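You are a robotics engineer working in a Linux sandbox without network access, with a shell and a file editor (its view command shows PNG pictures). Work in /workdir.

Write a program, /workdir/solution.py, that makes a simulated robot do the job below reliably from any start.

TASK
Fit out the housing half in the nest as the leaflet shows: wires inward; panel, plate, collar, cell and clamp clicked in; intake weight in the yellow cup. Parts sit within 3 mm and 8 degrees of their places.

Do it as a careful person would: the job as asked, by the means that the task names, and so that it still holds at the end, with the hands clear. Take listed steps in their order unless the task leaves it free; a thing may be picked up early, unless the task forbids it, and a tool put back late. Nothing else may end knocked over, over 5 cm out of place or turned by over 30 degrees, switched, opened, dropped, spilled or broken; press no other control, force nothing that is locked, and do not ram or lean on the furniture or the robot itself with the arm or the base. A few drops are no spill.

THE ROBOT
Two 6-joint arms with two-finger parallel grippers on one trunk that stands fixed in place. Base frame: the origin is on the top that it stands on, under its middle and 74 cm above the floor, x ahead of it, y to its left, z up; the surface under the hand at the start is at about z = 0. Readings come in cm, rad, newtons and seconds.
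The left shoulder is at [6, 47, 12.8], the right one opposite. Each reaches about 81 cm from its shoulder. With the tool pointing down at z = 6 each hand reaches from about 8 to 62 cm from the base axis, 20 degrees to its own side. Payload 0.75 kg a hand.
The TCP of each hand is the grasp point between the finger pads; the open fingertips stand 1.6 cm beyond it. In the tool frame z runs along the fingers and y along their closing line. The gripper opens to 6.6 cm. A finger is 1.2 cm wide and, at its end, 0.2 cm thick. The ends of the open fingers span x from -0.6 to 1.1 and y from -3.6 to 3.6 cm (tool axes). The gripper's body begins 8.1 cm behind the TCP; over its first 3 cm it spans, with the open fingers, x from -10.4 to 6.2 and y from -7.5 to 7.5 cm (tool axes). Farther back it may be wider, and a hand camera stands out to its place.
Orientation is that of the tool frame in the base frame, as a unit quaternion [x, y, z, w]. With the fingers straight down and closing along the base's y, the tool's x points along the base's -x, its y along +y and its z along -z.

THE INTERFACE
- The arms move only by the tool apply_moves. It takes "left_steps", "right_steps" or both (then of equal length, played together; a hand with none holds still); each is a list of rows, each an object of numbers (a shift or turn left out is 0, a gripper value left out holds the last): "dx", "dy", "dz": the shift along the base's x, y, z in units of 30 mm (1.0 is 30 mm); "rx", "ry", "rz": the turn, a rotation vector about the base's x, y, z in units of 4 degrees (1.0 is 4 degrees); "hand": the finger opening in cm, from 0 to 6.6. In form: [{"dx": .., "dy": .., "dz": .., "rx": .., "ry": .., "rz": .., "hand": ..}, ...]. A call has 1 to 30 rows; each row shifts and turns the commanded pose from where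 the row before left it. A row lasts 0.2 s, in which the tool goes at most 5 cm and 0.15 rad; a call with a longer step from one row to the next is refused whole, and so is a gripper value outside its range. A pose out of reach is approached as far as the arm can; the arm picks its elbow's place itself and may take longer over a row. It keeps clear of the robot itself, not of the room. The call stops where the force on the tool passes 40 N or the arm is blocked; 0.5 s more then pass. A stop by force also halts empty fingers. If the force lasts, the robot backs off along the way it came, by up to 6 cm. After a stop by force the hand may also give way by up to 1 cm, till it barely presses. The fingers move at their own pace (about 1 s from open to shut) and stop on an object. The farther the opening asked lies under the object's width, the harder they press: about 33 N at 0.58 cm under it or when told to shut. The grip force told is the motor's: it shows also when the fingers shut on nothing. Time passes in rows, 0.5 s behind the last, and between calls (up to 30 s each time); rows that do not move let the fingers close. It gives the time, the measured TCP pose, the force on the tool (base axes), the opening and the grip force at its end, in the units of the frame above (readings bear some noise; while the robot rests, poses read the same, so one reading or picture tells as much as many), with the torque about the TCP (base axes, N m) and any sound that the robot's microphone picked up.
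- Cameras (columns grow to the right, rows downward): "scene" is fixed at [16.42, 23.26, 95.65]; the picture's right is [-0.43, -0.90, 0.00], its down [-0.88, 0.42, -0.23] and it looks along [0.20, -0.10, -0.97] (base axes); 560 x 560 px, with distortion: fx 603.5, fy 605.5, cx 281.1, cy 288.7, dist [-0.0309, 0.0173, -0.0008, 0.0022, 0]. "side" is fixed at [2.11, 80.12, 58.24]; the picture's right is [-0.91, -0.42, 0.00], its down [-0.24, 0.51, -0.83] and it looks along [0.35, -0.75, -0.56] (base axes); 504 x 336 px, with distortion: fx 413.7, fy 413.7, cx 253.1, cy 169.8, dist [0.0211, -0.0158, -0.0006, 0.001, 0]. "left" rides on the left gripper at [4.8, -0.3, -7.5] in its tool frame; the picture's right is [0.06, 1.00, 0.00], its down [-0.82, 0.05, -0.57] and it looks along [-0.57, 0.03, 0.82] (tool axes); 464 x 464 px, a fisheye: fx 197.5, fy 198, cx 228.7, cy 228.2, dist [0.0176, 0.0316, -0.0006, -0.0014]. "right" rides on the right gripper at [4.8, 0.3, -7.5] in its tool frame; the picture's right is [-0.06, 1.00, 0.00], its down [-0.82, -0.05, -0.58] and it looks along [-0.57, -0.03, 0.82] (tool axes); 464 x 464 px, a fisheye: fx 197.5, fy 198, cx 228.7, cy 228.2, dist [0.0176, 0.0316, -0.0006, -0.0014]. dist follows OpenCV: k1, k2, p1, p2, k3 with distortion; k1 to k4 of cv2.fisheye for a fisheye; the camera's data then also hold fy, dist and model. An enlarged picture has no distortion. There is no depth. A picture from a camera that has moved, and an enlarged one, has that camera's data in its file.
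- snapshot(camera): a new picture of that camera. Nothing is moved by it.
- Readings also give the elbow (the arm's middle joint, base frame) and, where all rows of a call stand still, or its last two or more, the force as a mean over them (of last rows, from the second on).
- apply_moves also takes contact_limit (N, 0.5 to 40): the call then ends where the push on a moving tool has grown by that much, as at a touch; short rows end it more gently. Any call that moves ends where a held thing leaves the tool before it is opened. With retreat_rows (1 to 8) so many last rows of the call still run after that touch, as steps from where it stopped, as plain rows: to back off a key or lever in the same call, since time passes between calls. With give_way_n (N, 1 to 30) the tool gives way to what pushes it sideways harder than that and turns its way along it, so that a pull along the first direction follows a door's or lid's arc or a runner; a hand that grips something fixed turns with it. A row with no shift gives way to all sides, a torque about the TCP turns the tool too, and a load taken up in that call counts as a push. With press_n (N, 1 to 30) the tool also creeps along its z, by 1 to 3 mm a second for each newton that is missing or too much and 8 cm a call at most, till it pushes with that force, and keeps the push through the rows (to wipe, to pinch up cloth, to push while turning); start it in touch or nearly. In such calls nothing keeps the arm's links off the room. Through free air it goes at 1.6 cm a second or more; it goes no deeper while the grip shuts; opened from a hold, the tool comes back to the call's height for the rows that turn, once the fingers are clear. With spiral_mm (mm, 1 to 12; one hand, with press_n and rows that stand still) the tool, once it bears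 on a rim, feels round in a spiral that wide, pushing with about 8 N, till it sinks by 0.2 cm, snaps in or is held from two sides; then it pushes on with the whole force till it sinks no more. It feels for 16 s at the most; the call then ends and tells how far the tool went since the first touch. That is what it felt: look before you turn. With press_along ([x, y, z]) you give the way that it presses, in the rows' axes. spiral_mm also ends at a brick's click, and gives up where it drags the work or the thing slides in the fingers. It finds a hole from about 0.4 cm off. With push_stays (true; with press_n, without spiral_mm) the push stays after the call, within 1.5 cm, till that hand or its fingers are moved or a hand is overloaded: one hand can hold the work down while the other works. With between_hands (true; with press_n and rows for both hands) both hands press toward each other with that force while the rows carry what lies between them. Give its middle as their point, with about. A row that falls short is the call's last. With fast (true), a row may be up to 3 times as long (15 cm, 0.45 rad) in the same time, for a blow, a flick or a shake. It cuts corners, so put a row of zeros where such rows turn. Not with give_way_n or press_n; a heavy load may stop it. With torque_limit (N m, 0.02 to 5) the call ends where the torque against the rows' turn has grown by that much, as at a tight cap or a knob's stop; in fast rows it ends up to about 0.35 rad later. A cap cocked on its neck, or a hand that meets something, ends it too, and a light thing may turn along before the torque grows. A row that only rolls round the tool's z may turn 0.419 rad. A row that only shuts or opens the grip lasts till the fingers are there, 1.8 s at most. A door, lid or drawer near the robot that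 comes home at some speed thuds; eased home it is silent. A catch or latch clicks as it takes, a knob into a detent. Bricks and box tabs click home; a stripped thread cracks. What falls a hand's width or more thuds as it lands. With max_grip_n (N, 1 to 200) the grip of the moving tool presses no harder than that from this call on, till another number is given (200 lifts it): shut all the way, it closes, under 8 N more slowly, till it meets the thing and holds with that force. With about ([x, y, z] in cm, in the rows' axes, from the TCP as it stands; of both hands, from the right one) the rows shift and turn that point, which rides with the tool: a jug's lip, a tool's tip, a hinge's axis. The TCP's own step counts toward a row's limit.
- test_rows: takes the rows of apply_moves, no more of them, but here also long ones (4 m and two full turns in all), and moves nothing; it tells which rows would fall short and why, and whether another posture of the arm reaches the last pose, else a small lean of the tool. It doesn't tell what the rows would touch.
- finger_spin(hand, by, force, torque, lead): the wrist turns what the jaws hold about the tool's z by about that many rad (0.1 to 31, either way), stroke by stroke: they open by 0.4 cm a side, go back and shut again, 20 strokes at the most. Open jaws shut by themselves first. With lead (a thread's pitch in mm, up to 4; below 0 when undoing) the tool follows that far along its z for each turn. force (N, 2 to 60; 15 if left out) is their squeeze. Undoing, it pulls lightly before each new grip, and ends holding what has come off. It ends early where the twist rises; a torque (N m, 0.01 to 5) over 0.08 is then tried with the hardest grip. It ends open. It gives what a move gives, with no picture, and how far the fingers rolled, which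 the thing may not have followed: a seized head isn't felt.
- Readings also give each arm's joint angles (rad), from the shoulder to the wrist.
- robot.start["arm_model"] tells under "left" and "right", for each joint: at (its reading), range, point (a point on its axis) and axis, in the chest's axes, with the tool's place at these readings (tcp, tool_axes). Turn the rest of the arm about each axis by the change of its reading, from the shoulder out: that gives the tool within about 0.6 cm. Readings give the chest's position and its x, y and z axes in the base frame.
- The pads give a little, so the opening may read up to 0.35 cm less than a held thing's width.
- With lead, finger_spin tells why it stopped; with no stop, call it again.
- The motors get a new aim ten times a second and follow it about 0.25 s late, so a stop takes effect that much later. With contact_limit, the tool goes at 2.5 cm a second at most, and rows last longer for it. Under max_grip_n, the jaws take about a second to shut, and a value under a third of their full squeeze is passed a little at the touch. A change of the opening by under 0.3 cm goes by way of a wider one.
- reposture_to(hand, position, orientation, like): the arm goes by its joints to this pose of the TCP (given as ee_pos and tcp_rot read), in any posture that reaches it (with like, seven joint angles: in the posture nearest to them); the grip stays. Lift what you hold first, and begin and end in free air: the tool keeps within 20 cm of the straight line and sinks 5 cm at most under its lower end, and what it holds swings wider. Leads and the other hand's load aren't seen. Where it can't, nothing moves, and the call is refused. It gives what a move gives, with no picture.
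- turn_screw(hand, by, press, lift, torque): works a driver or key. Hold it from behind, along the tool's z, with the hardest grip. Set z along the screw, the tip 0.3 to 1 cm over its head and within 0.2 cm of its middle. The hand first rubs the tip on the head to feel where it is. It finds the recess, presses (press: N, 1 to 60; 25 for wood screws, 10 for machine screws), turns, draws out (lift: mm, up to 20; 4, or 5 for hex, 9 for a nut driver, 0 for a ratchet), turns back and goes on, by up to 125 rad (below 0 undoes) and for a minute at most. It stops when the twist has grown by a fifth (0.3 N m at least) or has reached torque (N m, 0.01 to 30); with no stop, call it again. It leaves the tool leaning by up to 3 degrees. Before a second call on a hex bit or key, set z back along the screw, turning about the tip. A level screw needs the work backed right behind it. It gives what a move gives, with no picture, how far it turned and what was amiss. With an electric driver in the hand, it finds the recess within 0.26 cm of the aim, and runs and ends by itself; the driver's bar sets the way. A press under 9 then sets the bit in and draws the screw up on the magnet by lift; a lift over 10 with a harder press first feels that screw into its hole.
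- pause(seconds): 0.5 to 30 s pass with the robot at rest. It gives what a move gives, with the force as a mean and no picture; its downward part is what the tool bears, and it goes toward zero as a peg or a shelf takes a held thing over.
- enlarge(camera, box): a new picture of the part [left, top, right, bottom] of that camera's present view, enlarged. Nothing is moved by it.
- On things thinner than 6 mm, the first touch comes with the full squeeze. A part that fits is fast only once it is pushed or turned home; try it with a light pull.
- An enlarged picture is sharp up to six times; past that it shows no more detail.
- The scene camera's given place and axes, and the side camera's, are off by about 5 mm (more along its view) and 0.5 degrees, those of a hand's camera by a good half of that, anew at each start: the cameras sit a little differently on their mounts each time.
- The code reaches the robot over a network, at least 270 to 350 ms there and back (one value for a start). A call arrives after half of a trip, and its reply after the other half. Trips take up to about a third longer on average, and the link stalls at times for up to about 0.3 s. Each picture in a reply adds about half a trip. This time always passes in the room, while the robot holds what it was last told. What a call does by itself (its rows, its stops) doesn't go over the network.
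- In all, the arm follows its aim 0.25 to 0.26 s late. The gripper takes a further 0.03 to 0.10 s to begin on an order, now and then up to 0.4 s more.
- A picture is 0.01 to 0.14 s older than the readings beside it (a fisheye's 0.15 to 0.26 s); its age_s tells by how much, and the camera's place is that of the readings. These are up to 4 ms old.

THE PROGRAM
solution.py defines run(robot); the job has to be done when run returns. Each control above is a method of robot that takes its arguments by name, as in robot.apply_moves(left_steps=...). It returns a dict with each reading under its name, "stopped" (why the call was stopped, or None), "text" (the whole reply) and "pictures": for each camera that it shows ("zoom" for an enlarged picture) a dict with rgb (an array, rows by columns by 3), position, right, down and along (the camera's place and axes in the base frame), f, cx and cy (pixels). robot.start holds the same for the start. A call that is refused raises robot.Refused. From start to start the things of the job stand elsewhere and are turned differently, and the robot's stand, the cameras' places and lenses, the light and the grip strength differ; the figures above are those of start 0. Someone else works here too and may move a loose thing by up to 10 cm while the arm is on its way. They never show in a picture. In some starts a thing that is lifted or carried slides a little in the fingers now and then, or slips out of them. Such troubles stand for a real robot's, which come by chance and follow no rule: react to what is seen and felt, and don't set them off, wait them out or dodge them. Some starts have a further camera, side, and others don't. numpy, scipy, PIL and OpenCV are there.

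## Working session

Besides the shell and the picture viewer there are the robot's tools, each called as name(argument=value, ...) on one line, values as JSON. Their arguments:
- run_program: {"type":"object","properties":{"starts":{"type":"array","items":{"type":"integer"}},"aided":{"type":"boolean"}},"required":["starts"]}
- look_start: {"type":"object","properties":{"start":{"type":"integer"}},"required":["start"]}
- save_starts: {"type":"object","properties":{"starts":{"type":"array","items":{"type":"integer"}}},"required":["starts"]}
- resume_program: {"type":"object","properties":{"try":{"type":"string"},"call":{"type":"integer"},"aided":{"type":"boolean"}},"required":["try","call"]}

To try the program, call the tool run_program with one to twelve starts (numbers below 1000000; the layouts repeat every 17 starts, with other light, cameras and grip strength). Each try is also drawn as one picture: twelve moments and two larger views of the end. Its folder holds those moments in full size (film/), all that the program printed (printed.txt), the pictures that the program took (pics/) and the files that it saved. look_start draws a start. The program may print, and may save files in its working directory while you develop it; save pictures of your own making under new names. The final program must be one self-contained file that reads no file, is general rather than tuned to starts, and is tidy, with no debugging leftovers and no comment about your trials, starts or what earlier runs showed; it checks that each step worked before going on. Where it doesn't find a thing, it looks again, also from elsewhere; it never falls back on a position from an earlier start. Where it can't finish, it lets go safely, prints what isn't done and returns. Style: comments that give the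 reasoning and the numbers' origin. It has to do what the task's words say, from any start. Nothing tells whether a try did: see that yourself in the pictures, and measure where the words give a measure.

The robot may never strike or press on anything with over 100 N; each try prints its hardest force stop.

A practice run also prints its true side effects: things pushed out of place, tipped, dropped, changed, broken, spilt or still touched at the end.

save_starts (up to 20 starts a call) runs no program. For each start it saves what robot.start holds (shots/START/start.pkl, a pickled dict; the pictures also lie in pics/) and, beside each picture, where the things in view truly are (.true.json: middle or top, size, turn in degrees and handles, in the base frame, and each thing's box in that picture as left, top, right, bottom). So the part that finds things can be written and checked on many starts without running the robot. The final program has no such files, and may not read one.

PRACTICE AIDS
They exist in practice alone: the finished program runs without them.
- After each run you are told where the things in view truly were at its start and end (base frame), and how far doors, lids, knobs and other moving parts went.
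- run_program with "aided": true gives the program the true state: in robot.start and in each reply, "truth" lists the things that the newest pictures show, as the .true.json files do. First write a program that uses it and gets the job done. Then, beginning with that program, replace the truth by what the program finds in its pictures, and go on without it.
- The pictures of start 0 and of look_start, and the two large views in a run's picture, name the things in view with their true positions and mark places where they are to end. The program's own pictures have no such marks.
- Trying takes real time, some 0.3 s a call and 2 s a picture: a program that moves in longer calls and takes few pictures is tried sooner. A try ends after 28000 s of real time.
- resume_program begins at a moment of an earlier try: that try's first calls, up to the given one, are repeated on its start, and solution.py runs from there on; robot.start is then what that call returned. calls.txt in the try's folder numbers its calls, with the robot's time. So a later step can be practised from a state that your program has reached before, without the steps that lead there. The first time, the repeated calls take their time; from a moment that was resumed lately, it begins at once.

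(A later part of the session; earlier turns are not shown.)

```bash
cd /workdir && cat src/e_look.py
```

```text
# ---------------------------------------------------------------- looking
BENCH = (-30, 25, -35, 50)  # the part of the table, round the nest, that is searched for loose things
SEEN = .45  # a thing that is there shows 0.6 of its edges or more; chance lines up 0.4 at the most
# Beside its own shoulder each hand is out of the scene camera's way (base frame).
PARKS = dict(left=hand(16, 64, 28, yaw=-40), right=hand(22, -32, 28))


def levelled(pose, height):
    return shift(*pose[:2, 3], height) @ turn('z', heading(pose))


def distance(a, b):
    """Between two poses, as seen from above."""
    return np.linalg.norm((a - b)[:2, 3])


def right_way_up(views, name, pose):
    """An oval's outline is alike from both faces. The wired one bears a green or a yellow circuit board, which
    colours a third of its middle, while the other is black and white."""
    vote = 0
    for view in views:
        facing = unit(put(inv(pose), view.pose[:3, 3]))[1]
        face = np.array([oval(.2 * np.sign(facing), 1.8 * size, 1.1 * size) for size in np.linspace(.2, 1, 9)])
        rgb = sample(np.float32(view.rgb), view.project(put(pose, face)))
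        coloured = np.mean(np.ptp(rgb, axis=2) > .18 * rgb.max(2) + 3)
        vote += (abs(facing) > .5) * facing * OVALS[name] * np.clip(coloured - .15, -.15, .15)
    return pose @ turn('x', 180) if vote < 0 else pose


def rolled(view, pose):
    """The pump's pose, turned about its axis to where a close view shows its intake. That is good to some 4 degrees,
    so a turn counts only where it lines up clearly more edges."""
    rolls = np.arange(-90, 91, 3)
    found = [evidence(view, dict(intake=pose @ turn('y', roll)), pose, np.zeros((1, 6)), .05) for roll in rolls]
    scores = gaussian_filter1d([score[0] / STEP / max(count, 5) for score, count in found], 1.5)
    return pose @ turn('y', rolls[scores.argmax()]) if scores.max() > max(.4, scores[len(rolls) // 2] + .12) else pose


class Bench:
    """What is known of the things, and the ways to find out more."""

    def __init__(self, robot):
        self.robot = robot
        self.left, self.right = self.arms = Arm(robot, 'left'), Arm(robot, 'right')
        self.poses = {}      # where each resting thing was last seen
        self.level = set()   # those of them whose height and tilt are given by what they lie on
        self.inside = set()  # the parts that are seated in the housing
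        self.last = {}       # where things were before they went out of sight

    def expect(self, name, pose):
        self.poses[name] = pose
        self.level.add(name)

    def forget(self, name):
        self.level.discard(name)
        if name in self.poses:
            self.last[name] = self.poses.pop(name)

    def resting(self):
        """The poses of all that rests, with the parts that are seated in the housing."""
        inside = self.inside if 'housing' in self.poses else ()
        return {**self.poses, **{name: self.poses['housing'] @ PLACES[name] for name in inside}}

    def park(self, arm):
        if apart(arm.read, PARKS[arm.side])[0] > 5:
            if arm.pose[2, 3] < 9:
                # Back along the fingers first, away from the work, as far as the arm reaches.
                with suppress(OutOfReach):
                    arm.move(shift(z=max(5 - arm.pose[2, 3], 0)) @ arm.pose @ shift(z=-4), speed=6)
            arm.move(arm.base @ PARKS[arm.side], speed=15)

    def scene(self, point=None, radius=0):
        """The scene camera's view; with a point, the part round it, enlarged."""
        if point is None:
            self.wide = view = take(self.robot, 'scene')
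        else:
            view = take(self.robot, 'scene', box_round(self.wide, point, radius))
        view.pose = self.scene_pose
        return view

    def find_nest(self):
        view = take(self.robot, 'scene')
        spot = spots(view, *SHAPES['nest'], 1, (5, 60, -45, 60), .5, range(0, 180, 5), 1)[0] @ shift(z=-BOARD)
        ways = spot, spot @ shift(*2 * np.mean(BOARD_RIM, 0)) @ turn('z', 180)
        seen, share = fit_best([view], 'nest', ways, spread_of([1, 1, .7], [.5, .5, 3]), (1.2, .6, .3, .2))
        if share < .6:
            raise Trouble('the nest is not in sight')
        # What tilts the nest or lifts it off the table is the camera's own error.
        self.scene_pose = inv(seen) @ view.told
        ray = unit(seen[:3, 3] - view.told[:3, 3])
        place = seen[:3, 3] + ray * (-TABLE - seen[2, 3]) / ray[2]
        self.left.base = self.right.base = inv(shift(*place) @ turn('z', heading(seen)))
        for name, pose in dict(CRADLES, nest=np.eye(4)).items():
            self.expect(name, pose)

    def find(self, name):
        """A clear sight ends the search; else the best of the fair ones will do."""
        for arm in self.arms:
            self.park(arm)
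        wide = self.scene()
        if name == 'housing':
            return self.find_housing(wide)
        best = .55
        for pose, share, level in chain(self.clamps_on_table(wide) if name == 'clamp' else (), self.fallen(name)):
            if share > best:
                best, self.poses[name] = share, pose
                self.level = self.level | {name} if level else self.level - {name}
            if best > (.6 if level else .7):
                return
        if name not in self.poses:
            raise Trouble(f'the {name} is not in sight')

    def find_housing(self, view):
        """It lies on the table, 1 cm lower than in the nest, or tipped by the board or a stop under it."""
        guesses = [spot @ shift(z=.5) for spot in spots(view, *SHAPES['housing'], -1.5, BENCH, .4, range(0, 360, 5), 2)]
        pose, share = fit_best([view], 'housing', guesses, spread_of([1, 1, .4], [2, 2, 3]), (.6, .3, .2))
        if share < SEEN:
            raise Trouble('the housing is not in sight')
        self.poses['housing'] = pose

    def clamps_on_table(self, wide):
        """Poses of the clamp on its feet or on its side, each with its share. Black on dark green is faint from afar,
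        so the likeliest spots are each enlarged."""
        def on_table(pose):
            return heights_over(heights, put(levelled(pose, TABLE), box(-1, 1, -1, 1, 0, 0))).min() > -.1

        # Its origin is 0.9 cm over its feet and 0.8 cm from its sides.
        ways = [shift(z=height) @ turn('ZX', (yaw, tilt))
                for height, tilt, span in ((.9, 0, 90), (.8, 90, 180)) for yaw in range(-span, span, 10)]
        heights = relief(self.resting())
        likeliest = list(filter(on_table, spots(wide, *SHAPES['clamp'], TABLE + 2, BENCH, .2, range(-90, 90, 10), 24)))
        for spot in [self.last[name] for name in self.last if name == 'clamp'] + likeliest[:8]:
            spot = shift(*spot[:2, 3], TABLE)
            view = self.scene(spot[:3, 3] + UP, 7)
            guesses = hunt([view], 'clamp', [spot @ way for way in ways], lattice([4, 4, 0, 0, 0, 0], [.15] * 6), .15)
            # The shifts were across the line of sight; slide each guess along that line, back onto the table.
            sight = view.pose[:3, 3] - spot[:3, 3]
            guesses = [shift(*sight * (TABLE + .8 + .1 * guess[2, 2] - guess[2, 3]) / sight[2]) @ guess for guess in guesses[:5]]
            pose, share = fit_best([view], 'clamp', guesses, spread_of([.2, .2, .03], [.3, .3, 6]), (.25, .15, .1))
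            if on_table(pose):
                yield pose, share, True

    def fallen(self, name):
        """Poses of a part that has fallen, each with its share. It lies within some 8 cm of where it was, at any height
        and tilt. The scene camera shows roughly where; with two slanting views from the hand, the whole pose shows."""
        if name not in self.last:
            return
        spot, heights = levelled(self.last[name], -1), relief(self.resting())
        others = {other: pose for other, pose in self.resting().items() if other not in ('nest', 'housing')}
        above = self.scene(spot[:3, 3], 11.5)
        above.hiders = [(MODELS[other], pose) for other, pose in others.items()]
        likely = hunt([above], name, [spot @ way for way in ATTITUDES[name][::2]], lattice([8, 8, 0, 0, 0, 0], [.25] * 6), .25)
        taken = list(others.values())
        for _ in range(3):
            # The leaflet, past the tray's far edge, is full of pictures of the parts.
            likely = [pose for pose in likely if pose[0, 3] < 18 and all(distance(pose, other) > 1.2 for other in taken)]
            if not likely:
                return
            taken.append(likely[0])
            middle = likely[0][:3, 3]
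            views = self.views_of(middle)
            pose, share = self.pose_in(views, name, [shift(*middle - spot[:3, 3]) @ spot @ way for way in ATTITUDES[name]])
            # The housing's white edges can pass for a part that is sunk in it.
            if np.mean(heights_over(heights, corners_of(name, pose)) < -.5) < .2:
                yield right_way_up(views, name, pose) if name in OVALS else pose, share, False

    def views_of(self, point):
        """Enlarged views of a point: from above, and from two sides that a hand has room for."""
        for arm in self.arms:
            self.park(arm)
        views, heights = [self.scene(point, 5)], relief(self.resting())
        # 4 cm back, the fingers are out of the way and the camera looks down at about 45 degrees.
        stands = [hand(*point[:2], 5, yaw, lean) @ shift(x=4) for lean in (-8, 10) for yaw in (-90, 0, -160, 60)]
        for arm in self.arms:
            for stand in [stand for stand in stands if arm.reaches(stand) and room(heights, stand, 6.6) > 1][:2]:
                arm.move(stand, gap=6.6, speed=12)
                self.look(arm)
                views.append(arm.picture(box_round(self.near, point, 5.5)))
            if len(views) > 1:
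                break
        return views

    def pose_in(self, views, name, guesses):
        guesses = hunt(views, name, guesses, lattice([.8, .8, 2.1, 0, 0, 0], [.2, .2, .3, 1, 1, 1]), .2)
        for view in views:
            view.hiders = view.hiders + [(MODELS[other], pose) for other, pose in self.resting().items()]
        return fit_best(views, name, guesses[:10], spread_of(.3, 8), (.4, .25, .15, .1))

    def look(self, arm, focus=None, trusting=False):
        """Take pictures from the hand, and learn from them where the hand and the housing are. The thing in
        `focus` is enlarged and measured too. Returns the share of each thing's edges that agree."""
        doubt, self.near = arm.doubt.copy(), arm.picture()
        shares = self.locate(arm, [self.near], 'housing' if arm.held == 'housing' else None)
        if focus and focus != 'housing':
            pose = arm.pose @ arm.in_hand if focus == arm.held else self.poses[focus]
            close = arm.picture(box_round(self.near, pose[:3, 3], 4))
            arm.doubt = doubt
            shares = self.locate(arm, [self.near, close], focus, trusting)
            if focus == 'pump' != arm.held:
                self.poses[focus] = rolled(close, self.poses[focus])
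        return shares

    def see(self, arm, name, trusting=False):
        """Measure a thing. When `trusting`, a held thing is taken to sit in the fingers as it did."""
        if self.look(arm, name, trusting)[name] < SEEN and not trusting:
            self.forget(name)
            raise Trouble(f'the {name} is not where it should be')

    def freedom(self, arm, name, pose, trusting):
        """How a thing may have moved since it was last seen, and the moves to try if it has gone farther."""
        if name == arm.held:
            # Between flat pads a thing can only slide along them and turn about their closing line.
            # Such a turn does not show where that line is the axis of the round cell or collar.
            tilt = 0 if name in ('cell', 'collar') and abs(arm.gripped[1, 0]) > .9 else 3 if name == 'housing' else 1
            spread = spread_of([.15, .04, .08], [1, tilt + .01, 1.5]) * (.05 if trusting else 4 if name == 'housing' else 1)
            return Freedom([name], arm.pose @ TIP, spread), lattice([.9, 0, .9, 0, .42 * bool(tilt), 0], [.15, 1, .3, 1, .07, 1])
        # The housing is light and has play in the nest, so it may always have slid a little.
        cm, degrees, names = (.15, 1, [name, *self.inside]) if name == 'housing' else (.25, 4, [name])
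        tipped = spread_of(.3, 2) if name == 'housing' else spread_of(.15, 3)
        spread = spread_of([cm, cm, .03], [.3, .3, degrees]) if name in self.level else tipped
        farther = lattice([1.5, 1.5, 0, 0, 0, .07 * degrees], [.15, .15, 1, 1, 1, .018 * degrees])
        return Freedom(names, shift(*pose[:3, 3]), spread), farther

    def locate(self, arm, views, focus, trusting=False):
        tool, resting = arm.pose, self.resting()
        carried = {other.held: other.pose @ other.gripped for other in self.arms if other.held}
        poses = {**resting, **{name: pose for name, pose in carried.items() if name == focus}}
        hiders = self.left.hiders() + self.right.hiders() + [(MODELS[name], carried[name]) for name in set(carried) - {focus}]
        for view in views:
            view.pose, view.hiders = tool @ arm.mount, hiders
        loose = {name: self.freedom(arm, name, poses[name], trusting) for name in ('housing', focus) if name in poses}
        effect = arm.effect(arm.angles)
        prior = effect @ arm.doubt @ effect.T
        # An error of the hand shows as a move of all that rests, the other way.
        pivot = frame(arm.base[:3, :3], tool[:3, 3])
        freedoms = [freedom for freedom, _ in loose.values()] + [Freedom(list(resting), pivot, prior)]
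        moves = np.zeros((len(freedoms), 6))
        if len(views) > 1:
            match = fit(views, poses, freedoms, (.4, .25, .12, .07))
        else:
            # Any such error looks much like a turn of the camera, so only turns are tried: by all edges,
            # then by each thing's alone, in case another has moved.
            span, eye = np.clip(3 * np.sqrt(np.trace(prior[3:, 3:]) / 3) + .02, .05, .16), views[0].pose
            turns = lattice([0, 0, 0, span, span, .6 * span], [1, 1, 1, .016, .016, .03])
            matches = []
            for guides in (resting, *({name: pose} for name, pose in self.poses.items())):
                moves[-1] = untwist(inv(pivot) @ eye @ twist(search(views[0], guides, eye, turns, .35)) @ inv(eye) @ pivot)
                matches.append(fit(views, poses, freedoms, (.7, .45, .3, .15, .1), moves))
                if matches[-1].shares['nest'] > .65:
                    break
            match = max(matches, key=lambda match: match.counts.total())
        for index, (name, (freedom, farther)) in enumerate(loose.items()):
            if match.shares[name] < .6 and name == (focus or 'housing') and not trusting:
                moved = match.poses[name] @ inv(poses[name]) @ freedom.pivot
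                far = search(views[-1], {name: match.poses[name]}, moved, farther, .2)
                moves = match.moves.copy()
                moves[index] = untwist(twist(moves[index]) @ twist(far))
                wider = [*freedoms[:index], freedom._replace(spread=freedom.spread + np.diag(moves[index] ** 2)), *freedoms[index + 1:]]
                match = max(match, fit(views, poses, wider, (.3, .2, .12, .07), moves), key=lambda match: match.counts.total())
        back = inv(match.poses['nest'])
        arm.learn(back @ tool, match.spreads[-1])
        for name in loose:
            if match.shares[name] < SEEN and not trusting and name == focus:
                continue
            if name == arm.held:
                arm.in_hand = inv(tool) @ match.poses[name]
                # Small differences are the fit's own errors, and must not add up from look to look.
                if name == 'housing' or (np.array(apart(arm.in_hand, arm.gripped)) > [.3, 5]).any():
                    arm.gripped = arm.in_hand
            else:
                step = step_between(self.poses[name], back @ match.poses[name])
                self.poses[name] = stepped(self.poses[name], step * [1, 1, 0, 0, 0, 1] if name in self.level else step)
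        for view in views:
            view.pose = arm.pose @ arm.mount
        return match.shares

    def survey(self):
        """Measure all that rests once more, with the scene camera. Returns each thing's pose and share."""
        for arm in self.arms:
            self.park(arm)
        views = [self.scene(np.array([x, y, 0]), 8.5) for x, y in ((-2, -9), (0, 5), (-9, 5))]
        poses = self.resting()
        # From straight above, heights do not show; a part that has jumped out of its seat has moved aside too.
        freedoms = [Freedom([name, *self.inside] if name == 'housing' else [name], shift(*pose[:3, 3]),
                            spread_of([.15, .15, .01], [.1, .1, 2])) for name, pose in poses.items() if name != 'nest']
        match = fit(views, poses, freedoms + [Freedom(list(poses), np.eye(4), spread_of([.05, .05, .01], .05))], (.4, .3, .2, .12, .08))
        return {name: (inv(match.poses['nest']) @ match.poses[name], match.shares[name]) for name in poses}

    def calibrate(self, arm):
        """The camera sits some 3 mm off its told place. The black fingers over the brown board show by how much."""
        for gap in (6.6, 3):
            arm.fingers(gap)
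            view = arm.picture()
            view.pose = arm.mount
            view = arm.picture(box_round(view, TIP[:3, 3], 4.8))
            view.pose, view.hiders = arm.mount, []
            fingers = finger_poses(np.eye(4), arm.gap)
            start = search(view, fingers, arm.mount, lattice([.8, .8, .9, 0, 0, 0], [.1, .1, .3, 1, 1, 1]), .12)
            match = fit([view], fingers, [Freedom(fingers, arm.mount, spread_of(.5, .05))], (.25, .12, .06, .04), [start])
            if min(match.shares.values()) > .6:
                arm.mount = arm.mount @ inv(twist(match.moves[0]))
                return
        raise Trouble('the fingers are not in sight')
```

```bash
cd /workdir && cat src/a_geom.py src/d_arm.py
```

```text
from collections import Counter, namedtuple
from contextlib import suppress
from itertools import chain

import cv2
import numpy as np
from scipy.linalg import block_diag
from scipy.ndimage import gaussian_filter1d
from scipy.spatial import ConvexHull
from scipy.spatial.transform import Rotation


def unit(v):
    v = np.asarray(v, float)
    return v / (np.linalg.norm(v, axis=-1, keepdims=True) + 1e-12)


def frame(rotation=np.eye(3), place=(0, 0, 0)):
    pose = np.eye(4)
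    pose[:3, :3], pose[:3, 3] = rotation, place
    return pose


def shift(x=0, y=0, z=0):
    return frame(place=(x, y, z))


def turn(axis, degrees):
    return frame(Rotation.from_euler(axis, degrees, degrees=True).as_matrix())


def inv(pose):
    return frame(pose[:3, :3].T, -pose[:3, :3].T @ pose[:3, 3])


def put(pose, points):
    return np.asarray(points, float) @ pose[:3, :3].T + pose[:3, 3]


def twist(v):
    return frame(Rotation.from_rotvec(v[3:]).as_matrix(), v[:3])


def untwist(pose):
    return np.r_[pose[:3, 3], Rotation.from_matrix(pose[:3, :3]).as_rotvec()]


def step_between(a, b):
    """Shift and turn (about a's own origin, in the outer axes) that bring pose a to pose b."""
    return np.r_[b[:3, 3] - a[:3, 3], Rotation.from_matrix(b[:3, :3] @ a[:3, :3].T).as_rotvec()]


def stepped(pose, step):
    return frame(Rotation.from_rotvec(step[3:]).as_matrix() @ pose[:3, :3], pose[:3, 3] + step[:3])


def apart(a, b):
    """Distance (cm) and angle (degrees) between two poses."""
    step = step_between(a, b)
    return np.linalg.norm(step[:3]), np.degrees(np.linalg.norm(step[3:]))


def heading(pose):
    return np.degrees(np.arctan2(pose[1, 0], pose[0, 0]))


UP, DOWN = np.array([0, 0, 1]), turn('y', 180)


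# ---------------------------------------------------------------- moving
class Trouble(Exception):
    """A step did not work out."""


class OutOfReach(Trouble):
    """A move ended where the arm could follow no farther."""


JOINTS = [0, 1, 3, 4, 5, 6]  # the readings list seven angles; the third is a dummy
# Half the dead band that friction gives each joint (rad), from slow sweeps to and fro. A wobble of
# this size that dies away leaves every joint in the middle of its band, where it no longer creeps.
PLAY = np.array([4, 16, -18, 6, 9, 4]) * 1e-3
# How stiff each joint is (N m / rad), from the lag of the joints against the force while pressing.
STIFFNESS = np.array([150, 265, 230, 20, 37, 10])


class Arm:
    """One arm. Its readings are some degrees off, so it keeps an estimate of that error (an offset for
    each joint and one for the tool) that every look improves; all poses here are in the nest's frame."""

    def __init__(self, robot, side):
        self.robot, self.side = robot, side
        self.model = robot.start['arm_model'][side]
        self.chest_axes = np.transpose(robot.start['chest axes'])
        self.note(robot.start)
        self.aim = self.read.copy()
        # How far the tool rests from its command, and the variance of that in units of one landing's scatter.
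        self.sag, self.sag_doubt = np.zeros(6), 9.
        self.told_mount = inv(self.read) @ View(robot.start['pictures'][side]).told
        self.mount = self.told_mount
        self.base = np.eye(4)
        self.error = np.zeros(12)
        self.doubt = np.diag(np.r_[np.radians([1, 1.5, 1.5, 3, 3, 3]), .6, .6, .6, np.radians([1, 1, 1])] ** 2)
        self.held = self.width = None       # the name of the thing in the hand, and its width between the pads
        self.gripped = self.in_hand = None  # its pose in the tool's frame: as taken, and as last seen
        self.goal = None                    # where it is to be set down, if not in its place
        self.snapped = False                # whether it was heard to snap in, and not to pop out again

    def note(self, reply):
        own = {key[len(self.side) + 1:]: value for key, value in reply.items() if key.startswith(self.side)}
        self.read = frame(Rotation.from_quat(own['tcp_rot']).as_matrix(), own['ee_pos'])
        self.angles = np.array(own['joint angles'])[JOINTS]
        self.gap, self.force = own['finger_gap'], np.array(own['ft_force'])

    def forward(self, angles):
        """The tool's pose (up to a fixed shift) and its Jacobian at these joint angles."""
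        pose, axes = frame(self.chest_axes), []
        for joint, angle in zip(JOINTS, angles):
            axis, point = unit(self.model['axis'][joint]), np.array(self.model['point'][joint])
            axes.append((pose[:3, :3] @ axis, put(pose, point)))
            pose = pose @ shift(*point) @ twist(np.r_[0, 0, 0, axis * (angle - self.model['at'][joint])]) @ shift(*-point)
        tool = pose @ frame(np.transpose(self.model['tool_axes']), self.model['tcp'])
        return tool, np.array([np.r_[np.cross(axis, tool[:3, 3] - point), axis] for axis, point in axes]).T

    def effect(self, angles):
        """How the twelve errors move the tool."""
        return np.hstack([self.forward(angles)[1], np.eye(6)])

    @property
    def pose(self):
        return self.base @ stepped(self.read, self.effect(self.angles) @ self.error)

    def is_at(self, pose, within):
        step = step_between(self.pose @ TIP, pose @ TIP)
        return np.linalg.norm(step * [1, 1, .5, 3, 3, 3]) < within

    def grips(self):
        """The pads give, so the opening may read up to 0.35 cm under the thing's width."""
        return max(self.width - .45, .15) < self.gap < self.width + .35

    def hiders(self):
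        parts = dict(finger_poses(self.pose, self.gap), palm=self.pose)
        return [(MODELS[name], pose) for name, pose in parts.items()]

    def solve(self, pose):
        """The joint angles and the reading with which the tool is truly at this pose, and how far it falls short."""
        angles, offset = self.angles, step_between(self.forward(self.angles)[0], self.read)
        for _ in range(40):
            reading = stepped(inv(self.base) @ pose, -self.effect(angles) @ self.error)
            tool, jacobian = self.forward(angles)
            short = step_between(stepped(tool, offset), reading)
            step = np.linalg.solve(jacobian, short)
            angles = angles + step / max(1, np.abs(step).max() / .2)
            if np.abs(step).max() < 1e-4:
                break
        return (angles + np.pi) % (2 * np.pi) - np.pi, reading, np.linalg.norm(short)

    def reaches(self, pose):
        """With a tenth of a radian to spare in each joint; twice that in the elbow, which goes soft when straight.
        The wrist, 20 cm behind the tool, gets no farther than 61 cm from the shoulder."""
        shoulder = self.robot.start['chest position'] + self.chest_axes @ self.model['point'][1]
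        if np.linalg.norm(put(inv(self.base) @ pose, [0, 0, -20]) - shoulder) > 62:
            return False
        angles, _, short = self.solve(pose)
        low, high = np.array(self.model['range'])[JOINTS].T
        return short < .1 and ((angles > low + [.1, .1, .2, .1, .1, .1]) & (angles < high - .1)).all()

    def aim_for(self, pose):
        """The command that brings the tool truly to this pose, and the arm's Jacobian there."""
        angles, reading, _ = self.solve(pose)
        return stepped(reading, self.sag), self.forward(angles)[1]

    def learn(self, pose, spread):
        """A Kalman step: the tool was seen at this pose, with this covariance (base axes, prior included)."""
        effect = self.effect(self.angles)
        prior = effect @ self.doubt @ effect.T
        gain = self.doubt @ effect.T @ np.linalg.inv(prior)
        self.doubt = self.doubt - gain @ (prior - spread) @ gain.T
        for _ in range(2):
            self.error = self.error + gain @ step_between(inv(self.base) @ self.pose, inv(self.base) @ pose)

    def rows(self, aims, gap):
        steps = [step_between(a, b) for a, b in zip([self.aim] + aims, aims)]
        rows = [dict(zip(('dx', 'dy', 'dz', 'rx', 'ry', 'rz'), [*step[:3] / 3, *np.degrees(step[3:]) / 4])) for step in steps]
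        if gap is not None:
            rows[0]['hand'] = float(np.clip(gap, 0, 6.6))
        return rows

    def move(self, *goals, **options):
        """The wrist cannot roll all the way round, so a wide roll goes by a pose that has it half done."""
        legs, start, roll = [], self.pose, self.angles[5]
        for goal in goals:
            end = self.solve(goal)[0][5]
            if abs(end - roll) > 2:
                half = frame(goal[:3, :3], (start[:3, 3] + goal[:3, 3]) / 2)
                legs.append(half @ turn('z', np.degrees(self.solve(half)[0][5] - (roll + end) / 2)))
            legs.append(goal)
            start, roll = goal, end
        move({self: legs}, **options)

    def press(self, goal, newtons, rows=10):
        """Push straight down toward a pose with about this force. The soft arm would skid outward under it,
        so the command leads by as much as the joints will give."""
        aim, jacobian = self.aim_for(goal)
        step = step_between(self.aim, stepped(aim, jacobian @ (jacobian[2] * -newtons / 100 / STIFFNESS)))
        aims = [stepped(self.aim, step * (row + 1) / rows + play(jacobian) * .6 * (-1) ** (row // 2)) for row in range(rows)]
        ease = [stepped(self.aim, step), stepped(self.aim, step), stepped(aim, step_between(aim, stepped(self.aim, step)) / 2), aim]
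        drive({self: aims + ease})

    def fingers(self, gap, **options):
        drive({self: [self.aim] * 2}, gap, **options)

    def picture(self, box=None):
        """A view of the hand's camera; it also tells where the tool was read at that moment."""
        view = take(self.robot, self.side, box)
        self.read = view.told @ inv(self.told_mount)
        view.pose, view.hiders = self.pose @ self.mount, self.hiders()
        return view


def finger_poses(tool, gap):
    return dict(finger=tool @ shift(y=gap / 2), thumb=tool @ shift(y=-gap / 2))


def play(jacobian):
    """The tool's step that takes every joint to the edge of its dead band. The bands grow with the load,
    that is with how far the arm is stretched out (the shoulder's lever, in cm)."""
    return jacobian @ PLAY * np.clip((abs(jacobian[2, 1]) / 52) ** 1.5, .85, 1.35)


def drive(routes, gap=None, **options):
    """Command one arm or both through their poses, one a row."""
    lead = next(iter(routes))
    for first in range(0, len(routes[lead]), 30):
        steps = {arm.side + '_steps': arm.rows(aims[first:first + 30], gap) for arm, aims in routes.items()}
        reply = lead.robot.apply_moves(**steps, **options)
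        heard = reply.get('heard') or ''
        cut_short = reply['stopped'] or 'out of reach' in reply['text']
        for arm, aims in routes.items():
            before = arm.read
            arm.note(reply)
            arm.snapped = (arm.snapped or 'snap' in heard) and 'pop' not in heard
            arm.aim = stepped(arm.read, arm.sag) if cut_short else aims[:first + 30][-1]
            # The error drifts as the arm moves: about 1 mm and 0.2 degrees in 3 cm.
            cm, degrees = apart(before, arm.read)
            arm.sag_doubt += (cm / 5) ** 2 + (degrees / 15) ** 2 + .03
            arm.doubt[6:, 6:] += spread_of(np.sqrt(.003 + .004 * cm + .001 * degrees), np.sqrt(.03 + .01 * cm + .004 * degrees))
        if cut_short:
            raise Trouble(reply['stopped']) if reply['stopped'] else OutOfReach('a pose is out of reach')


def move(goals, speed=10, wobble=0., **options):
    """Bring each arm straight from goal to goal at `speed` cm/s; with `wobble`, shake the friction out at the end."""
    routes = {arm: [arm.aim] for arm in goals}
    for leg in zip(*goals.values()):
        aimed = {arm: arm.aim_for(goal) for arm, goal in zip(goals, leg)}
        steps = {arm: step_between(routes[arm][-1], aim) for arm, (aim, _) in aimed.items()}
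        # A row may turn 0.15 rad; at the top speed of 15 cm/s, counting 22 cm for a radian keeps it under that.
        rows = int(max(max(np.linalg.norm(step[:3]), 22 * np.linalg.norm(step[3:])) for step in steps.values()) / (.2 * speed)) + 1
        for arm, step in steps.items():
            routes[arm] += [stepped(routes[arm][-1], step * (row + 1) / rows) for row in range(rows)]
    if wobble:
        for arm, (aim, jacobian) in aimed.items():
            routes[arm] += [stepped(aim, play(jacobian) * wobble * size) for size in np.repeat(np.linspace(1, 0, 9) * (-1) ** np.arange(9), 2)]
    drive({arm: aims[1:] for arm, aims in routes.items()}, **options)
    if wobble:
        for arm in goals:
            gain = arm.sag_doubt / (arm.sag_doubt + 1)
            arm.sag, arm.sag_doubt = arm.sag + gain * (step_between(arm.read, arm.aim) - arm.sag), gain


def settle(goals, within=.15):
    """Let each arm come to rest at its pose in free air, `within` cm sideways and twice that in height.
    A landing scatters by about 0.8 mm, so it may take several. One that stays far off has met something."""
    sags = {arm: arm.sag for arm in goals}
    for landing, wobble in enumerate((1.3, 1.2, 1.1, 1.1, 1.2, 1.1, 1.1, 1.1)):
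        if goals:
            move({arm: [goal] for arm, goal in goals.items()}, speed=4, wobble=wobble)
            goals = {arm: goal for arm, goal in goals.items() if not arm.is_at(goal, within)}
        for arm in goals:
            if landing and np.linalg.norm((arm.sag - sags[arm])[:3]) > .7:
                arm.sag = sags[arm]
                raise Trouble(f'the {arm.side} hand has met something')


def take(robot, camera, box=None):
    if box is None:
        return View(robot.snapshot(camera=camera)['pictures'][camera])
    return View(robot.enlarge(camera=camera, box=box)['pictures']['zoom'])


def box_round(view, point, radius):
    """The square of a view that shows this much (cm) round a point; past six times, enlarging adds nothing."""
    size = np.array(view.rgb.shape[1::-1])
    half = int(np.clip(radius * view.scale(point), size.min() / 12, size.min() / 3))
    middle = np.clip(view.project(point), half, size - half).astype(int)
    return [int(v) for v in (*middle - half, *middle + half)]


# A point on the fingertips' ends, which span x from 0.1 to 1.1 in the tool's frame.
TIP = shift(.3, 0, 1.6)


def hand(x, y, z, yaw=0, lean=0):
    """The tool's pose with the fingertips at this point, pointing down. With no yaw they close along y and the
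    camera is on the -x side; `lean` tips them toward the camera, which then looks more steeply down."""
    return shift(x, y, z) @ turn('z', yaw) @ turn('y', lean) @ DOWN @ inv(TIP)


def room(heights, tool, gap):
    """The least height of the gripper, its fingers this far open, over a relief."""
    # The body's span is that of the robot's description, with the wrist behind it. Each piece is felt along the
    # lines between its corners.
    pieces = [put(tool, box(-10.4, 6.2, -7.5, 7.5, -11.1, -8.1)), put(tool, box(-4, 4, -4, 4, -24, -11.1))]
    pieces += [put(pose, body.corners) for name, pose in finger_poses(tool, gap).items() for body in MODELS[name]]
    part = np.linspace(0, .5, 8)[:, None, None, None]
    points = np.vstack([(part * corners + (1 - part) * corners[:, None]).reshape(-1, 3) for corners in pieces])
    return heights_over(heights, points).min()


def raised(tool, cm):
    """The tool's pose so far up, as nearly straight up as fingers can go that have a thing between them."""
    return shift(*cm * unit(UP - tool[:3, 1] * tool[2, 1])) @ tool


def slant(tool):
    """Degrees between the fingers and straight down."""
    return np.degrees(np.arccos(np.clip(-tool[2, 2], -1, 1)))
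```

```bash
cd /workdir && cat src/b_vision.py
```

```text
# ---------------------------------------------------------------- seeing
# A thing is found by laying the edges of its model over the pictures. Each edge names a tint: a measure
# of colour that is greater on its inner side than on its outer side.
def blackness(rgb):
    """Black is dark and has no hue, while the mat is as dark but green, in the shade too. Red against blue counts
    less, for a warm or cool cast shifts it. Past 85, about where the mat lies, all is equally far from black."""
    red, green, blue = cv2.split(cv2.GaussianBlur(rgb, (0, 0), .7))
    grey = (red + green + blue) / 3
    return -np.minimum(np.hypot(250 * (green - grey), 55 * (red - blue)) / (grey + 15) + grey / 2, 85)


def mix(*weights):
    return lambda rgb: rgb @ np.float32(weights)


TINTS = dict(blue=mix(-1, 0, 1), brown=mix(1, -.5, -.5), yellow=mix(0, 1, -1), purple=mix(0, -1, 1), dark=mix(-.5, -.5, 0),
             white=lambda rgb: rgb.min(2), black=blackness)
STEP = 25  # grey levels; no edge counts for more, so that many fair edges outweigh a few glaring ones
Edges = namedtuple('Edges', 'points normals tints names')
# The things named may move together, by a twist in the frame `pivot` that has the covariance `spread`.
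Freedom = namedtuple('Freedom', 'names pivot spread')
Match = namedtuple('Match', 'poses shares counts moves spreads')


class View:
    """A picture with its lens and the pose of its camera."""

    def __init__(self, picture):
        self.rgb = picture['rgb']
        self.focal = np.array([picture['f'], picture.get('fy', picture['f'])])
        self.centre = np.array([picture['cx'], picture['cy']])
        self.dist = picture.get('dist')
        self.fisheye = picture.get('model') == 'fisheye'
        u, _, v = np.linalg.svd(np.column_stack([picture[k] for k in ('right', 'down', 'along')]))
        self.told = self.pose = frame(u @ v, picture['position'])
        self.hiders = []  # (model, pose) of things that only stand in the way
        self.channels = {}

    def channel(self, tint, blur=0):
        key = tint, round(blur, 1)
        if key not in self.channels:
            self.channels[key] = cv2.GaussianBlur(self.channel(tint), (0, 0), blur) if key[1] else TINTS[tint](np.float32(self.rgb))
        return self.channels[key]

    def project(self, points):
        seen, k = put(inv(self.pose), points), self.dist
        if self.fisheye:
            radius = np.hypot(seen[..., 0], seen[..., 1]) + 1e-9
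            angle = np.arctan2(radius, seen[..., 2])
            flat = seen[..., :2] * (angle * np.polyval([*k[3::-1], 1], angle ** 2) / radius)[..., None]
        else:
            flat = seen[..., :2] / np.maximum(seen[..., 2:], 1e-2)
            if k is not None:
                x, y = flat[..., 0], flat[..., 1]
                r2 = x * x + y * y
                gain = np.polyval([k[4], k[1], k[0], 1], r2)
                flat = np.stack([x * gain + 2 * k[2] * x * y + k[3] * (r2 + 2 * x * x),
                                 y * gain + 2 * k[3] * x * y + k[2] * (r2 + 2 * y * y)], -1)
        return flat * self.focal + self.centre

    def shows(self, pixels):
        inside = ((pixels > 4) & (pixels < np.array(self.rgb.shape[1::-1]) - 5)).all(-1)
        # A fisheye's picture is a disc that just fits the frame.
        return inside & (not self.fisheye or np.linalg.norm(pixels - self.centre, axis=-1) < .475 * len(self.rgb))

    def scale(self, points):
        """Pixels for a centimetre at these points."""
        return self.focal[0] / np.median(np.linalg.norm(np.atleast_2d(points) - self.pose[:3, 3], axis=1))


def sample(image, pixels):
    pixels = pixels.astype(np.float32)
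    return cv2.remap(image, pixels[..., 0], pixels[..., 1], cv2.INTER_LINEAR, borderMode=cv2.BORDER_REPLICATE)


def along_path(path, eye, spacing, least):
    """Points on a path that look evenly spread from the eye, and its direction at each."""
    legs = np.diff(path, axis=0)
    run = np.r_[0, np.cumsum(np.linalg.norm(np.cross(legs, unit(path[1:] - eye)), axis=1) + 1e-9)]
    count = max(int(run[-1] / spacing), least)
    at = (np.arange(count) + .5) * run[-1] / count
    leg = np.searchsorted(run, at) - 1
    return path[leg] + legs[leg] * ((at - run[leg]) / np.diff(run)[leg])[:, None], unit(legs[leg])


class Body:
    """A convex piece. With a tint, its outline is an edge where `keep` says so. It hides what is behind it
    (if it is hollow, only the edges of the nest)."""

    def __init__(self, corners, tint=None, keep=None, hollow=False):
        self.corners, self.tint, self.keep, self.hollow = np.asarray(corners, float), tint, keep, hollow
        self.planes = np.unique(ConvexHull(self.corners).equations.round(5), axis=0)
        self.middle = self.corners.mean(0)

    def edge(self, eye, spacing):
        rays = self.corners - eye
        ahead = unit(self.middle - eye)
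        across = np.linalg.svd(ahead[None])[2][1:]
        flat = rays @ across.T / np.maximum(rays @ ahead, 1e-2)[:, None]
        rim = cv2.convexHull(np.float32(1000 * flat), returnPoints=False)[:, 0]
        points, tangent = along_path(self.corners[np.r_[rim, rim[0]]], eye, spacing, 8)
        outward = unit(np.cross(tangent, points - eye))
        outward *= np.sign(((points - self.middle) * outward).sum(1))[:, None]
        return points, tangent, outward, self.keep(points) if self.keep else np.ones(len(points), bool)

    def crossed(self, points, eye, margin, first):
        """Which lines of sight pass through the body, from `first` cm in front of their point on."""
        height = points @ self.planes[:, :3].T + self.planes[:, 3] - margin
        slope = unit(eye - points) @ self.planes[:, :3].T + 1e-9
        meet = -height / slope
        enter = np.where(slope < 0, meet, first).max(1)
        leave = np.where(slope > 0, meet, np.inf).min(1)
        return (enter < leave) & (enter < np.linalg.norm(eye - points, axis=1))


class Line:
    """The edge of a flat top, with the drop on its right. It counts only where it faces away
    from the eye, for on the near side top and flank have the same colour."""

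    def __init__(self, corners, tint):
        self.corners, self.tint = np.asarray(corners, float), tint

    def edge(self, eye, spacing):
        points, tangent = along_path(self.corners, eye, spacing, 2)
        side, sight = unit(np.cross(tangent, UP)), unit(points - eye)
        outward = unit(np.cross(tangent, sight))
        outward *= np.sign(((side + UP) * outward).sum(1))[:, None]
        return points, tangent, outward, ((side * sight).sum(1) > -.03) & (sight @ UP < 0)


class Ring:
    """The edge of a band round the y axis of a cylinder; the band ends toward +y or -y, as `way` says."""

    def __init__(self, corners, tint, way):
        self.corners, self.tint, self.way = np.vstack([corners, corners[:1]]), tint, way

    def edge(self, eye, spacing):
        points, tangent = along_path(self.corners, eye, spacing, 8)
        facing = (unit(points * [1, 0, 1]) * unit(eye - points)).sum(1)
        return points, tangent, np.tile([0., self.way, 0], (len(points), 1)), facing > .3


def edges_of(view, poses, spacing):
    """The edges that a view should show of the things at these poses, about `spacing` pixels apart."""
    eye, found = view.pose[:3, 3], []
    for name, pose in poses.items():
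        local_eye = put(inv(pose), eye)
        for piece in MODELS[name]:
            if piece.tint:
                distance = np.linalg.norm(piece.corners - local_eye, axis=1).mean()
                points, tangent, outward, keep = piece.edge(local_eye, spacing * distance / view.focal[0])
                found.append((put(pose, points[keep]), tangent[keep] @ pose[:3, :3].T, outward[keep] @ pose[:3, :3].T,
                              *(np.full(keep.sum(), label) for label in (piece.tint, name, id(piece)))))
    found = [np.concatenate(column) for column in zip(*found)]
    # An edge seen nearly end-on has no clear direction in the picture.
    keep = view.shows(view.project(found[0])) & (np.abs((unit(found[0] - eye) * found[1]).sum(1)) < .97)
    points, tangent, outward, tints, names, owner = (column[keep] for column in found)
    pixels, keep = view.project(points), np.ones(len(points), bool)
    normals = unit((view.project(points + .01 * tangent) - pixels)[:, ::-1] * [1, -1])
    normals *= np.sign((normals * (view.project(points + .01 * outward) - pixels)).sum(1))[:, None]
    for name, model, pose in [(n, MODELS[n], p) for n, p in poses.items()] + [('', *hider) for hider in view.hiders]:
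        local, local_eye, own = put(inv(pose), points), put(inv(pose), eye), names == name
        for body in model:
            if isinstance(body, Body):
                # Pieces of one colour melt into one outline, whichever is in front.
                melts = own & (tints == body.tint)
                for which, margin, first in ((melts, -.01, -9), (own & ~melts, -.01, .1), (~own, .08, .3)):
                    which = which & keep & (names == 'nest' if body.hollow else owner != id(body))
                    if which.any():
                        keep[which] = ~body.crossed(local[which], local_eye, margin, first)
    return Edges(points[keep], normals[keep], tints[keep], names[keep])


def nearest_steps(view, edges, reach):
    """For each edge point, the best step in its tint within `reach` pixels across it, and a weight."""
    blur = max(1, reach / 6)
    across = np.arange(-reach - 3 * blur, reach + 3 * blur + .01, .5)
    pixels, normals = view.project(edges.points), edges.normals
    profile = np.zeros((len(pixels), len(across)), np.float32)
    for tint in set(edges.tints):
        own = edges.tints == tint
        line = pixels[own, None] + across[:, None] * normals[own, None]
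        for aside in (-1.2, 0, 1.2):
            profile[own] += sample(view.channel(tint), line + aside * normals[own, None, ::-1] * [1, -1]) / 3
    fall = -2 * gaussian_filter1d(profile, 2 * blur, axis=1, order=1)
    before, here, after = fall[:, :-2], fall[:, 1:-1], fall[:, 2:]
    peaks = (here > before) & (here >= after) & (np.abs(across[1:-1]) <= reach)
    score = np.where(peaks, here * np.exp(-.5 * (across[1:-1] / reach) ** 2), 0)
    best = np.arange(len(pixels)), score.argmax(1)
    curve = np.minimum(before[best] - 2 * here[best] + after[best], -1e-6)
    offset = across[1:-1][best[1]] + .5 * np.clip(.5 * (before[best] - after[best]) / curve, -1, 1)
    # The grain makes falls of up to about 2 grey levels a pixel.
    weight = np.clip((np.where(score[best] > 0, here[best], 0) * blur - 2) / 5, 0, 1)
    return pixels + normals * offset[:, None], weight


def evidence(view, poses, pivot, moves, grain):
    """How well the view shows these things after each of many moves (twists in the frame `pivot`, about
    `grain` cm apart): the sum of the steps across their edges, and the number of edge points."""
    width = max(1, grain * view.scale([pose[:3, 3] for pose in poses.values()]))
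    edges = edges_of(view, poses, 1.5 * width)
    turns = Rotation.from_rotvec(moves[:, 3:]).as_matrix()
    score, stride = np.zeros(len(moves)), len(edges.points) // 300 + 1
    for tint in set(edges.tints[::stride]):
        own = np.flatnonzero(edges.tints[::stride] == tint) * stride
        image = view.channel(tint, .5 * width)
        local = put(inv(pivot), edges.points[own])
        pixels = view.project(put(pivot, local @ turns.transpose(0, 2, 1) + moves[:, None, :3]))
        aside = .8 * width * edges.normals[own]
        score += np.clip(sample(image, pixels - aside) - sample(image, pixels + aside), -STEP, STEP).sum(1)
    return score, len(edges.points[::stride])


def search(view, poses, pivot, moves, grain):
    """The best of these moves; none, if the view would show next to nothing of the things."""
    score, count = evidence(view, poses, pivot, moves, grain)
    return moves[score.argmax()] * (count >= 5)


def hunt(views, name, guesses, shifts, grain):
    """Guesses at a thing's pose, each after the shift (in the first camera's axes) that suits the views best,
    in the order of their merit. Dividing by the root of the count is fair to long and short outlines."""
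    axes, ranked = views[0].pose[:3, :3], []
    for guess in guesses:
        scores, counts = zip(*(evidence(view, {name: guess}, frame(axes), shifts, grain) for view in views))
        score = np.sum(scores, axis=0) / np.sqrt(sum(counts) + 1)
        ranked.append((score.max(), shift(*axes @ shifts[score.argmax(), :3]) @ guess))
    return [pose for _, pose in sorted(ranked, key=lambda entry: -entry[0])]


def lattice(spans, steps):
    """All twists within +-spans, at these steps."""
    axes = [np.arange(-round(span / step), round(span / step) + 1) * step for span, step in zip(spans, steps)]
    return np.stack(np.meshgrid(*axes), -1).reshape(-1, 6)


def fit(views, poses, freedoms, reaches, moves=None):
    """Move the things, as their freedoms allow, till their edges lie on those of the views. `reaches` are the
    ever shorter distances (cm) at which edges are sought. A thing's share is that of its edges that agree."""
    def placed(moves):
        now = dict(poses)
        for (names, pivot, _), move in zip(freedoms, moves):
            now.update({name: pivot @ twist(move) @ inv(pivot) @ now[name] for name in names})
        return now

    moves = np.zeros((len(freedoms), 6)) if moves is None else np.array(moves)
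    stiffness = block_diag(*(np.linalg.inv(freedom.spread) for freedom in freedoms))
    for reach in reaches:
        then, marks = placed(moves), []
        for view in views:
            edges = edges_of(view, then, 4)
            if len(edges.points):
                scale = view.scale(edges.points)
                pixels = np.clip(reach * scale, 2, 30)
                marks.append((view, edges, scale, pixels, *nearest_steps(view, edges, pixels)))
        for _ in range(3):
            now, information, pull = placed(moves), stiffness.copy(), stiffness @ moves.ravel()
            agreeing, expected = Counter(), Counter()
            for view, edges, scale, pixels, hits, weight in marks:
                points = edges.points.copy()
                for name in poses:
                    points[edges.names == name] = put(now[name] @ inv(then[name]), points[edges.names == name])
                miss, *nudged = (((view.project(points + d) - hits) * edges.normals).sum(1) for d in 1e-3 * np.eye(4, 3, -1))
                rise = (np.transpose(nudged) - miss[:, None]) / 1e-3
                slope = np.hstack([part @ pivot[:3, :3] * np.isin(edges.names, list(names))[:, None]
                                   for names, pivot, _ in freedoms for part in (rise, np.cross(points - pivot[:3, 3], rise))])
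                # Edges are good to half a pixel, models to 0.2 mm; neighbours on an edge err together.
                noise = max(np.hypot(.5, .02 * scale), pixels / 3)
                trust = .3 * weight / (1 + (miss / noise) ** 2) ** 2 / noise ** 2
                information += slope.T * trust @ slope
                pull += slope.T @ (trust * miss)
                agreeing.update(edges.names[(weight > .2) & (np.abs(miss) < np.hypot(1, .05 * scale))])
                expected.update(edges.names)
            moves = moves - np.linalg.solve(information, pull).reshape(-1, 6)
    spread = np.linalg.inv(information)
    return Match(placed(moves), {name: agreeing[name] / max(expected[name], 1) for name in poses}, agreeing, moves,
                 [spread[i:i + 6, i:i + 6] for i in range(0, len(spread), 6)])


def fit_best(views, name, guesses, spread, reaches):
    """One thing's pose and share, from the guess that ends best: most edges that agree, and few that do not.
    The spread is about the thing's own origin, in the outer axes."""
    matches = [fit(views, {name: pose}, [Freedom([name], shift(*pose[:3, 3]), spread)], reaches) for pose in guesses]
    best = max(matches, key=lambda match: match.counts[name] * match.shares[name] ** 2)
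    return best.poses[name], best.shares[name]


def spread_of(cm, degrees):
    return np.diag(np.r_[np.broadcast_to(cm, 3), np.radians(np.broadcast_to(degrees, 3))] ** 2)


def spots(view, tint, shape, height, area, cell, turns, most):
    """The likeliest level poses, best first, of a flat shape that stands out in a tint at this height.
    `shape` lists polygons, each with 1 (solid) or 0 (a hole); `area` is (x0, x1, y0, y1)."""
    xs, ys = np.arange(area[0], area[1], cell), np.arange(area[2], area[3], cell)
    plan = np.stack(np.broadcast_arrays(xs[None], ys[:, None], height), -1)
    pixels = view.project(plan)
    image = sample(view.channel(tint, .4 * cell * view.scale(plan[len(ys) // 2, len(xs) // 2])), pixels)
    half = int(max(np.linalg.norm(polygon, axis=1).max() for polygon, _ in shape) / cell) + 5
    best, best_turn = np.full(image.shape, -np.inf), np.zeros(image.shape)
    for degrees in turns:
        mask = np.zeros((2 * half + 1,) * 2, np.uint8)
        for polygon, solid in shape:
            cv2.fillPoly(mask, [np.int32(16 * (np.array(polygon) @ turn('z', degrees)[:2, :2].T / cell + half))], solid, shift=4)
        band = cv2.dilate(mask, np.ones((7, 7), np.uint8)) - mask
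        inner, outer = (cv2.filter2D(image, -1, np.float32(part / part.sum())) for part in (mask, band))
        # Contrast over the unevenness within and around: a stray bright thing then scores low.
        uneven = sum(cv2.filter2D(image ** 2, -1, np.float32(part / part.sum())) for part in (mask, band)) - inner ** 2 - outer ** 2
        score = (inner - outer) / np.sqrt(np.maximum(uneven, 0) + 25)
        best_turn[score > best], best = degrees, np.maximum(score, best)
    best[~view.shows(pixels)] = -np.inf
    found = []
    for _ in range(most):
        row, column = np.unravel_index(best.argmax(), best.shape)
        found.append(shift(xs[column], ys[row], height) @ turn('z', best_turn[row, column]))
        best[np.hypot(xs - xs[column], (ys - ys[row])[:, None]) < .5 * half * cell] = -np.inf
    return found
```

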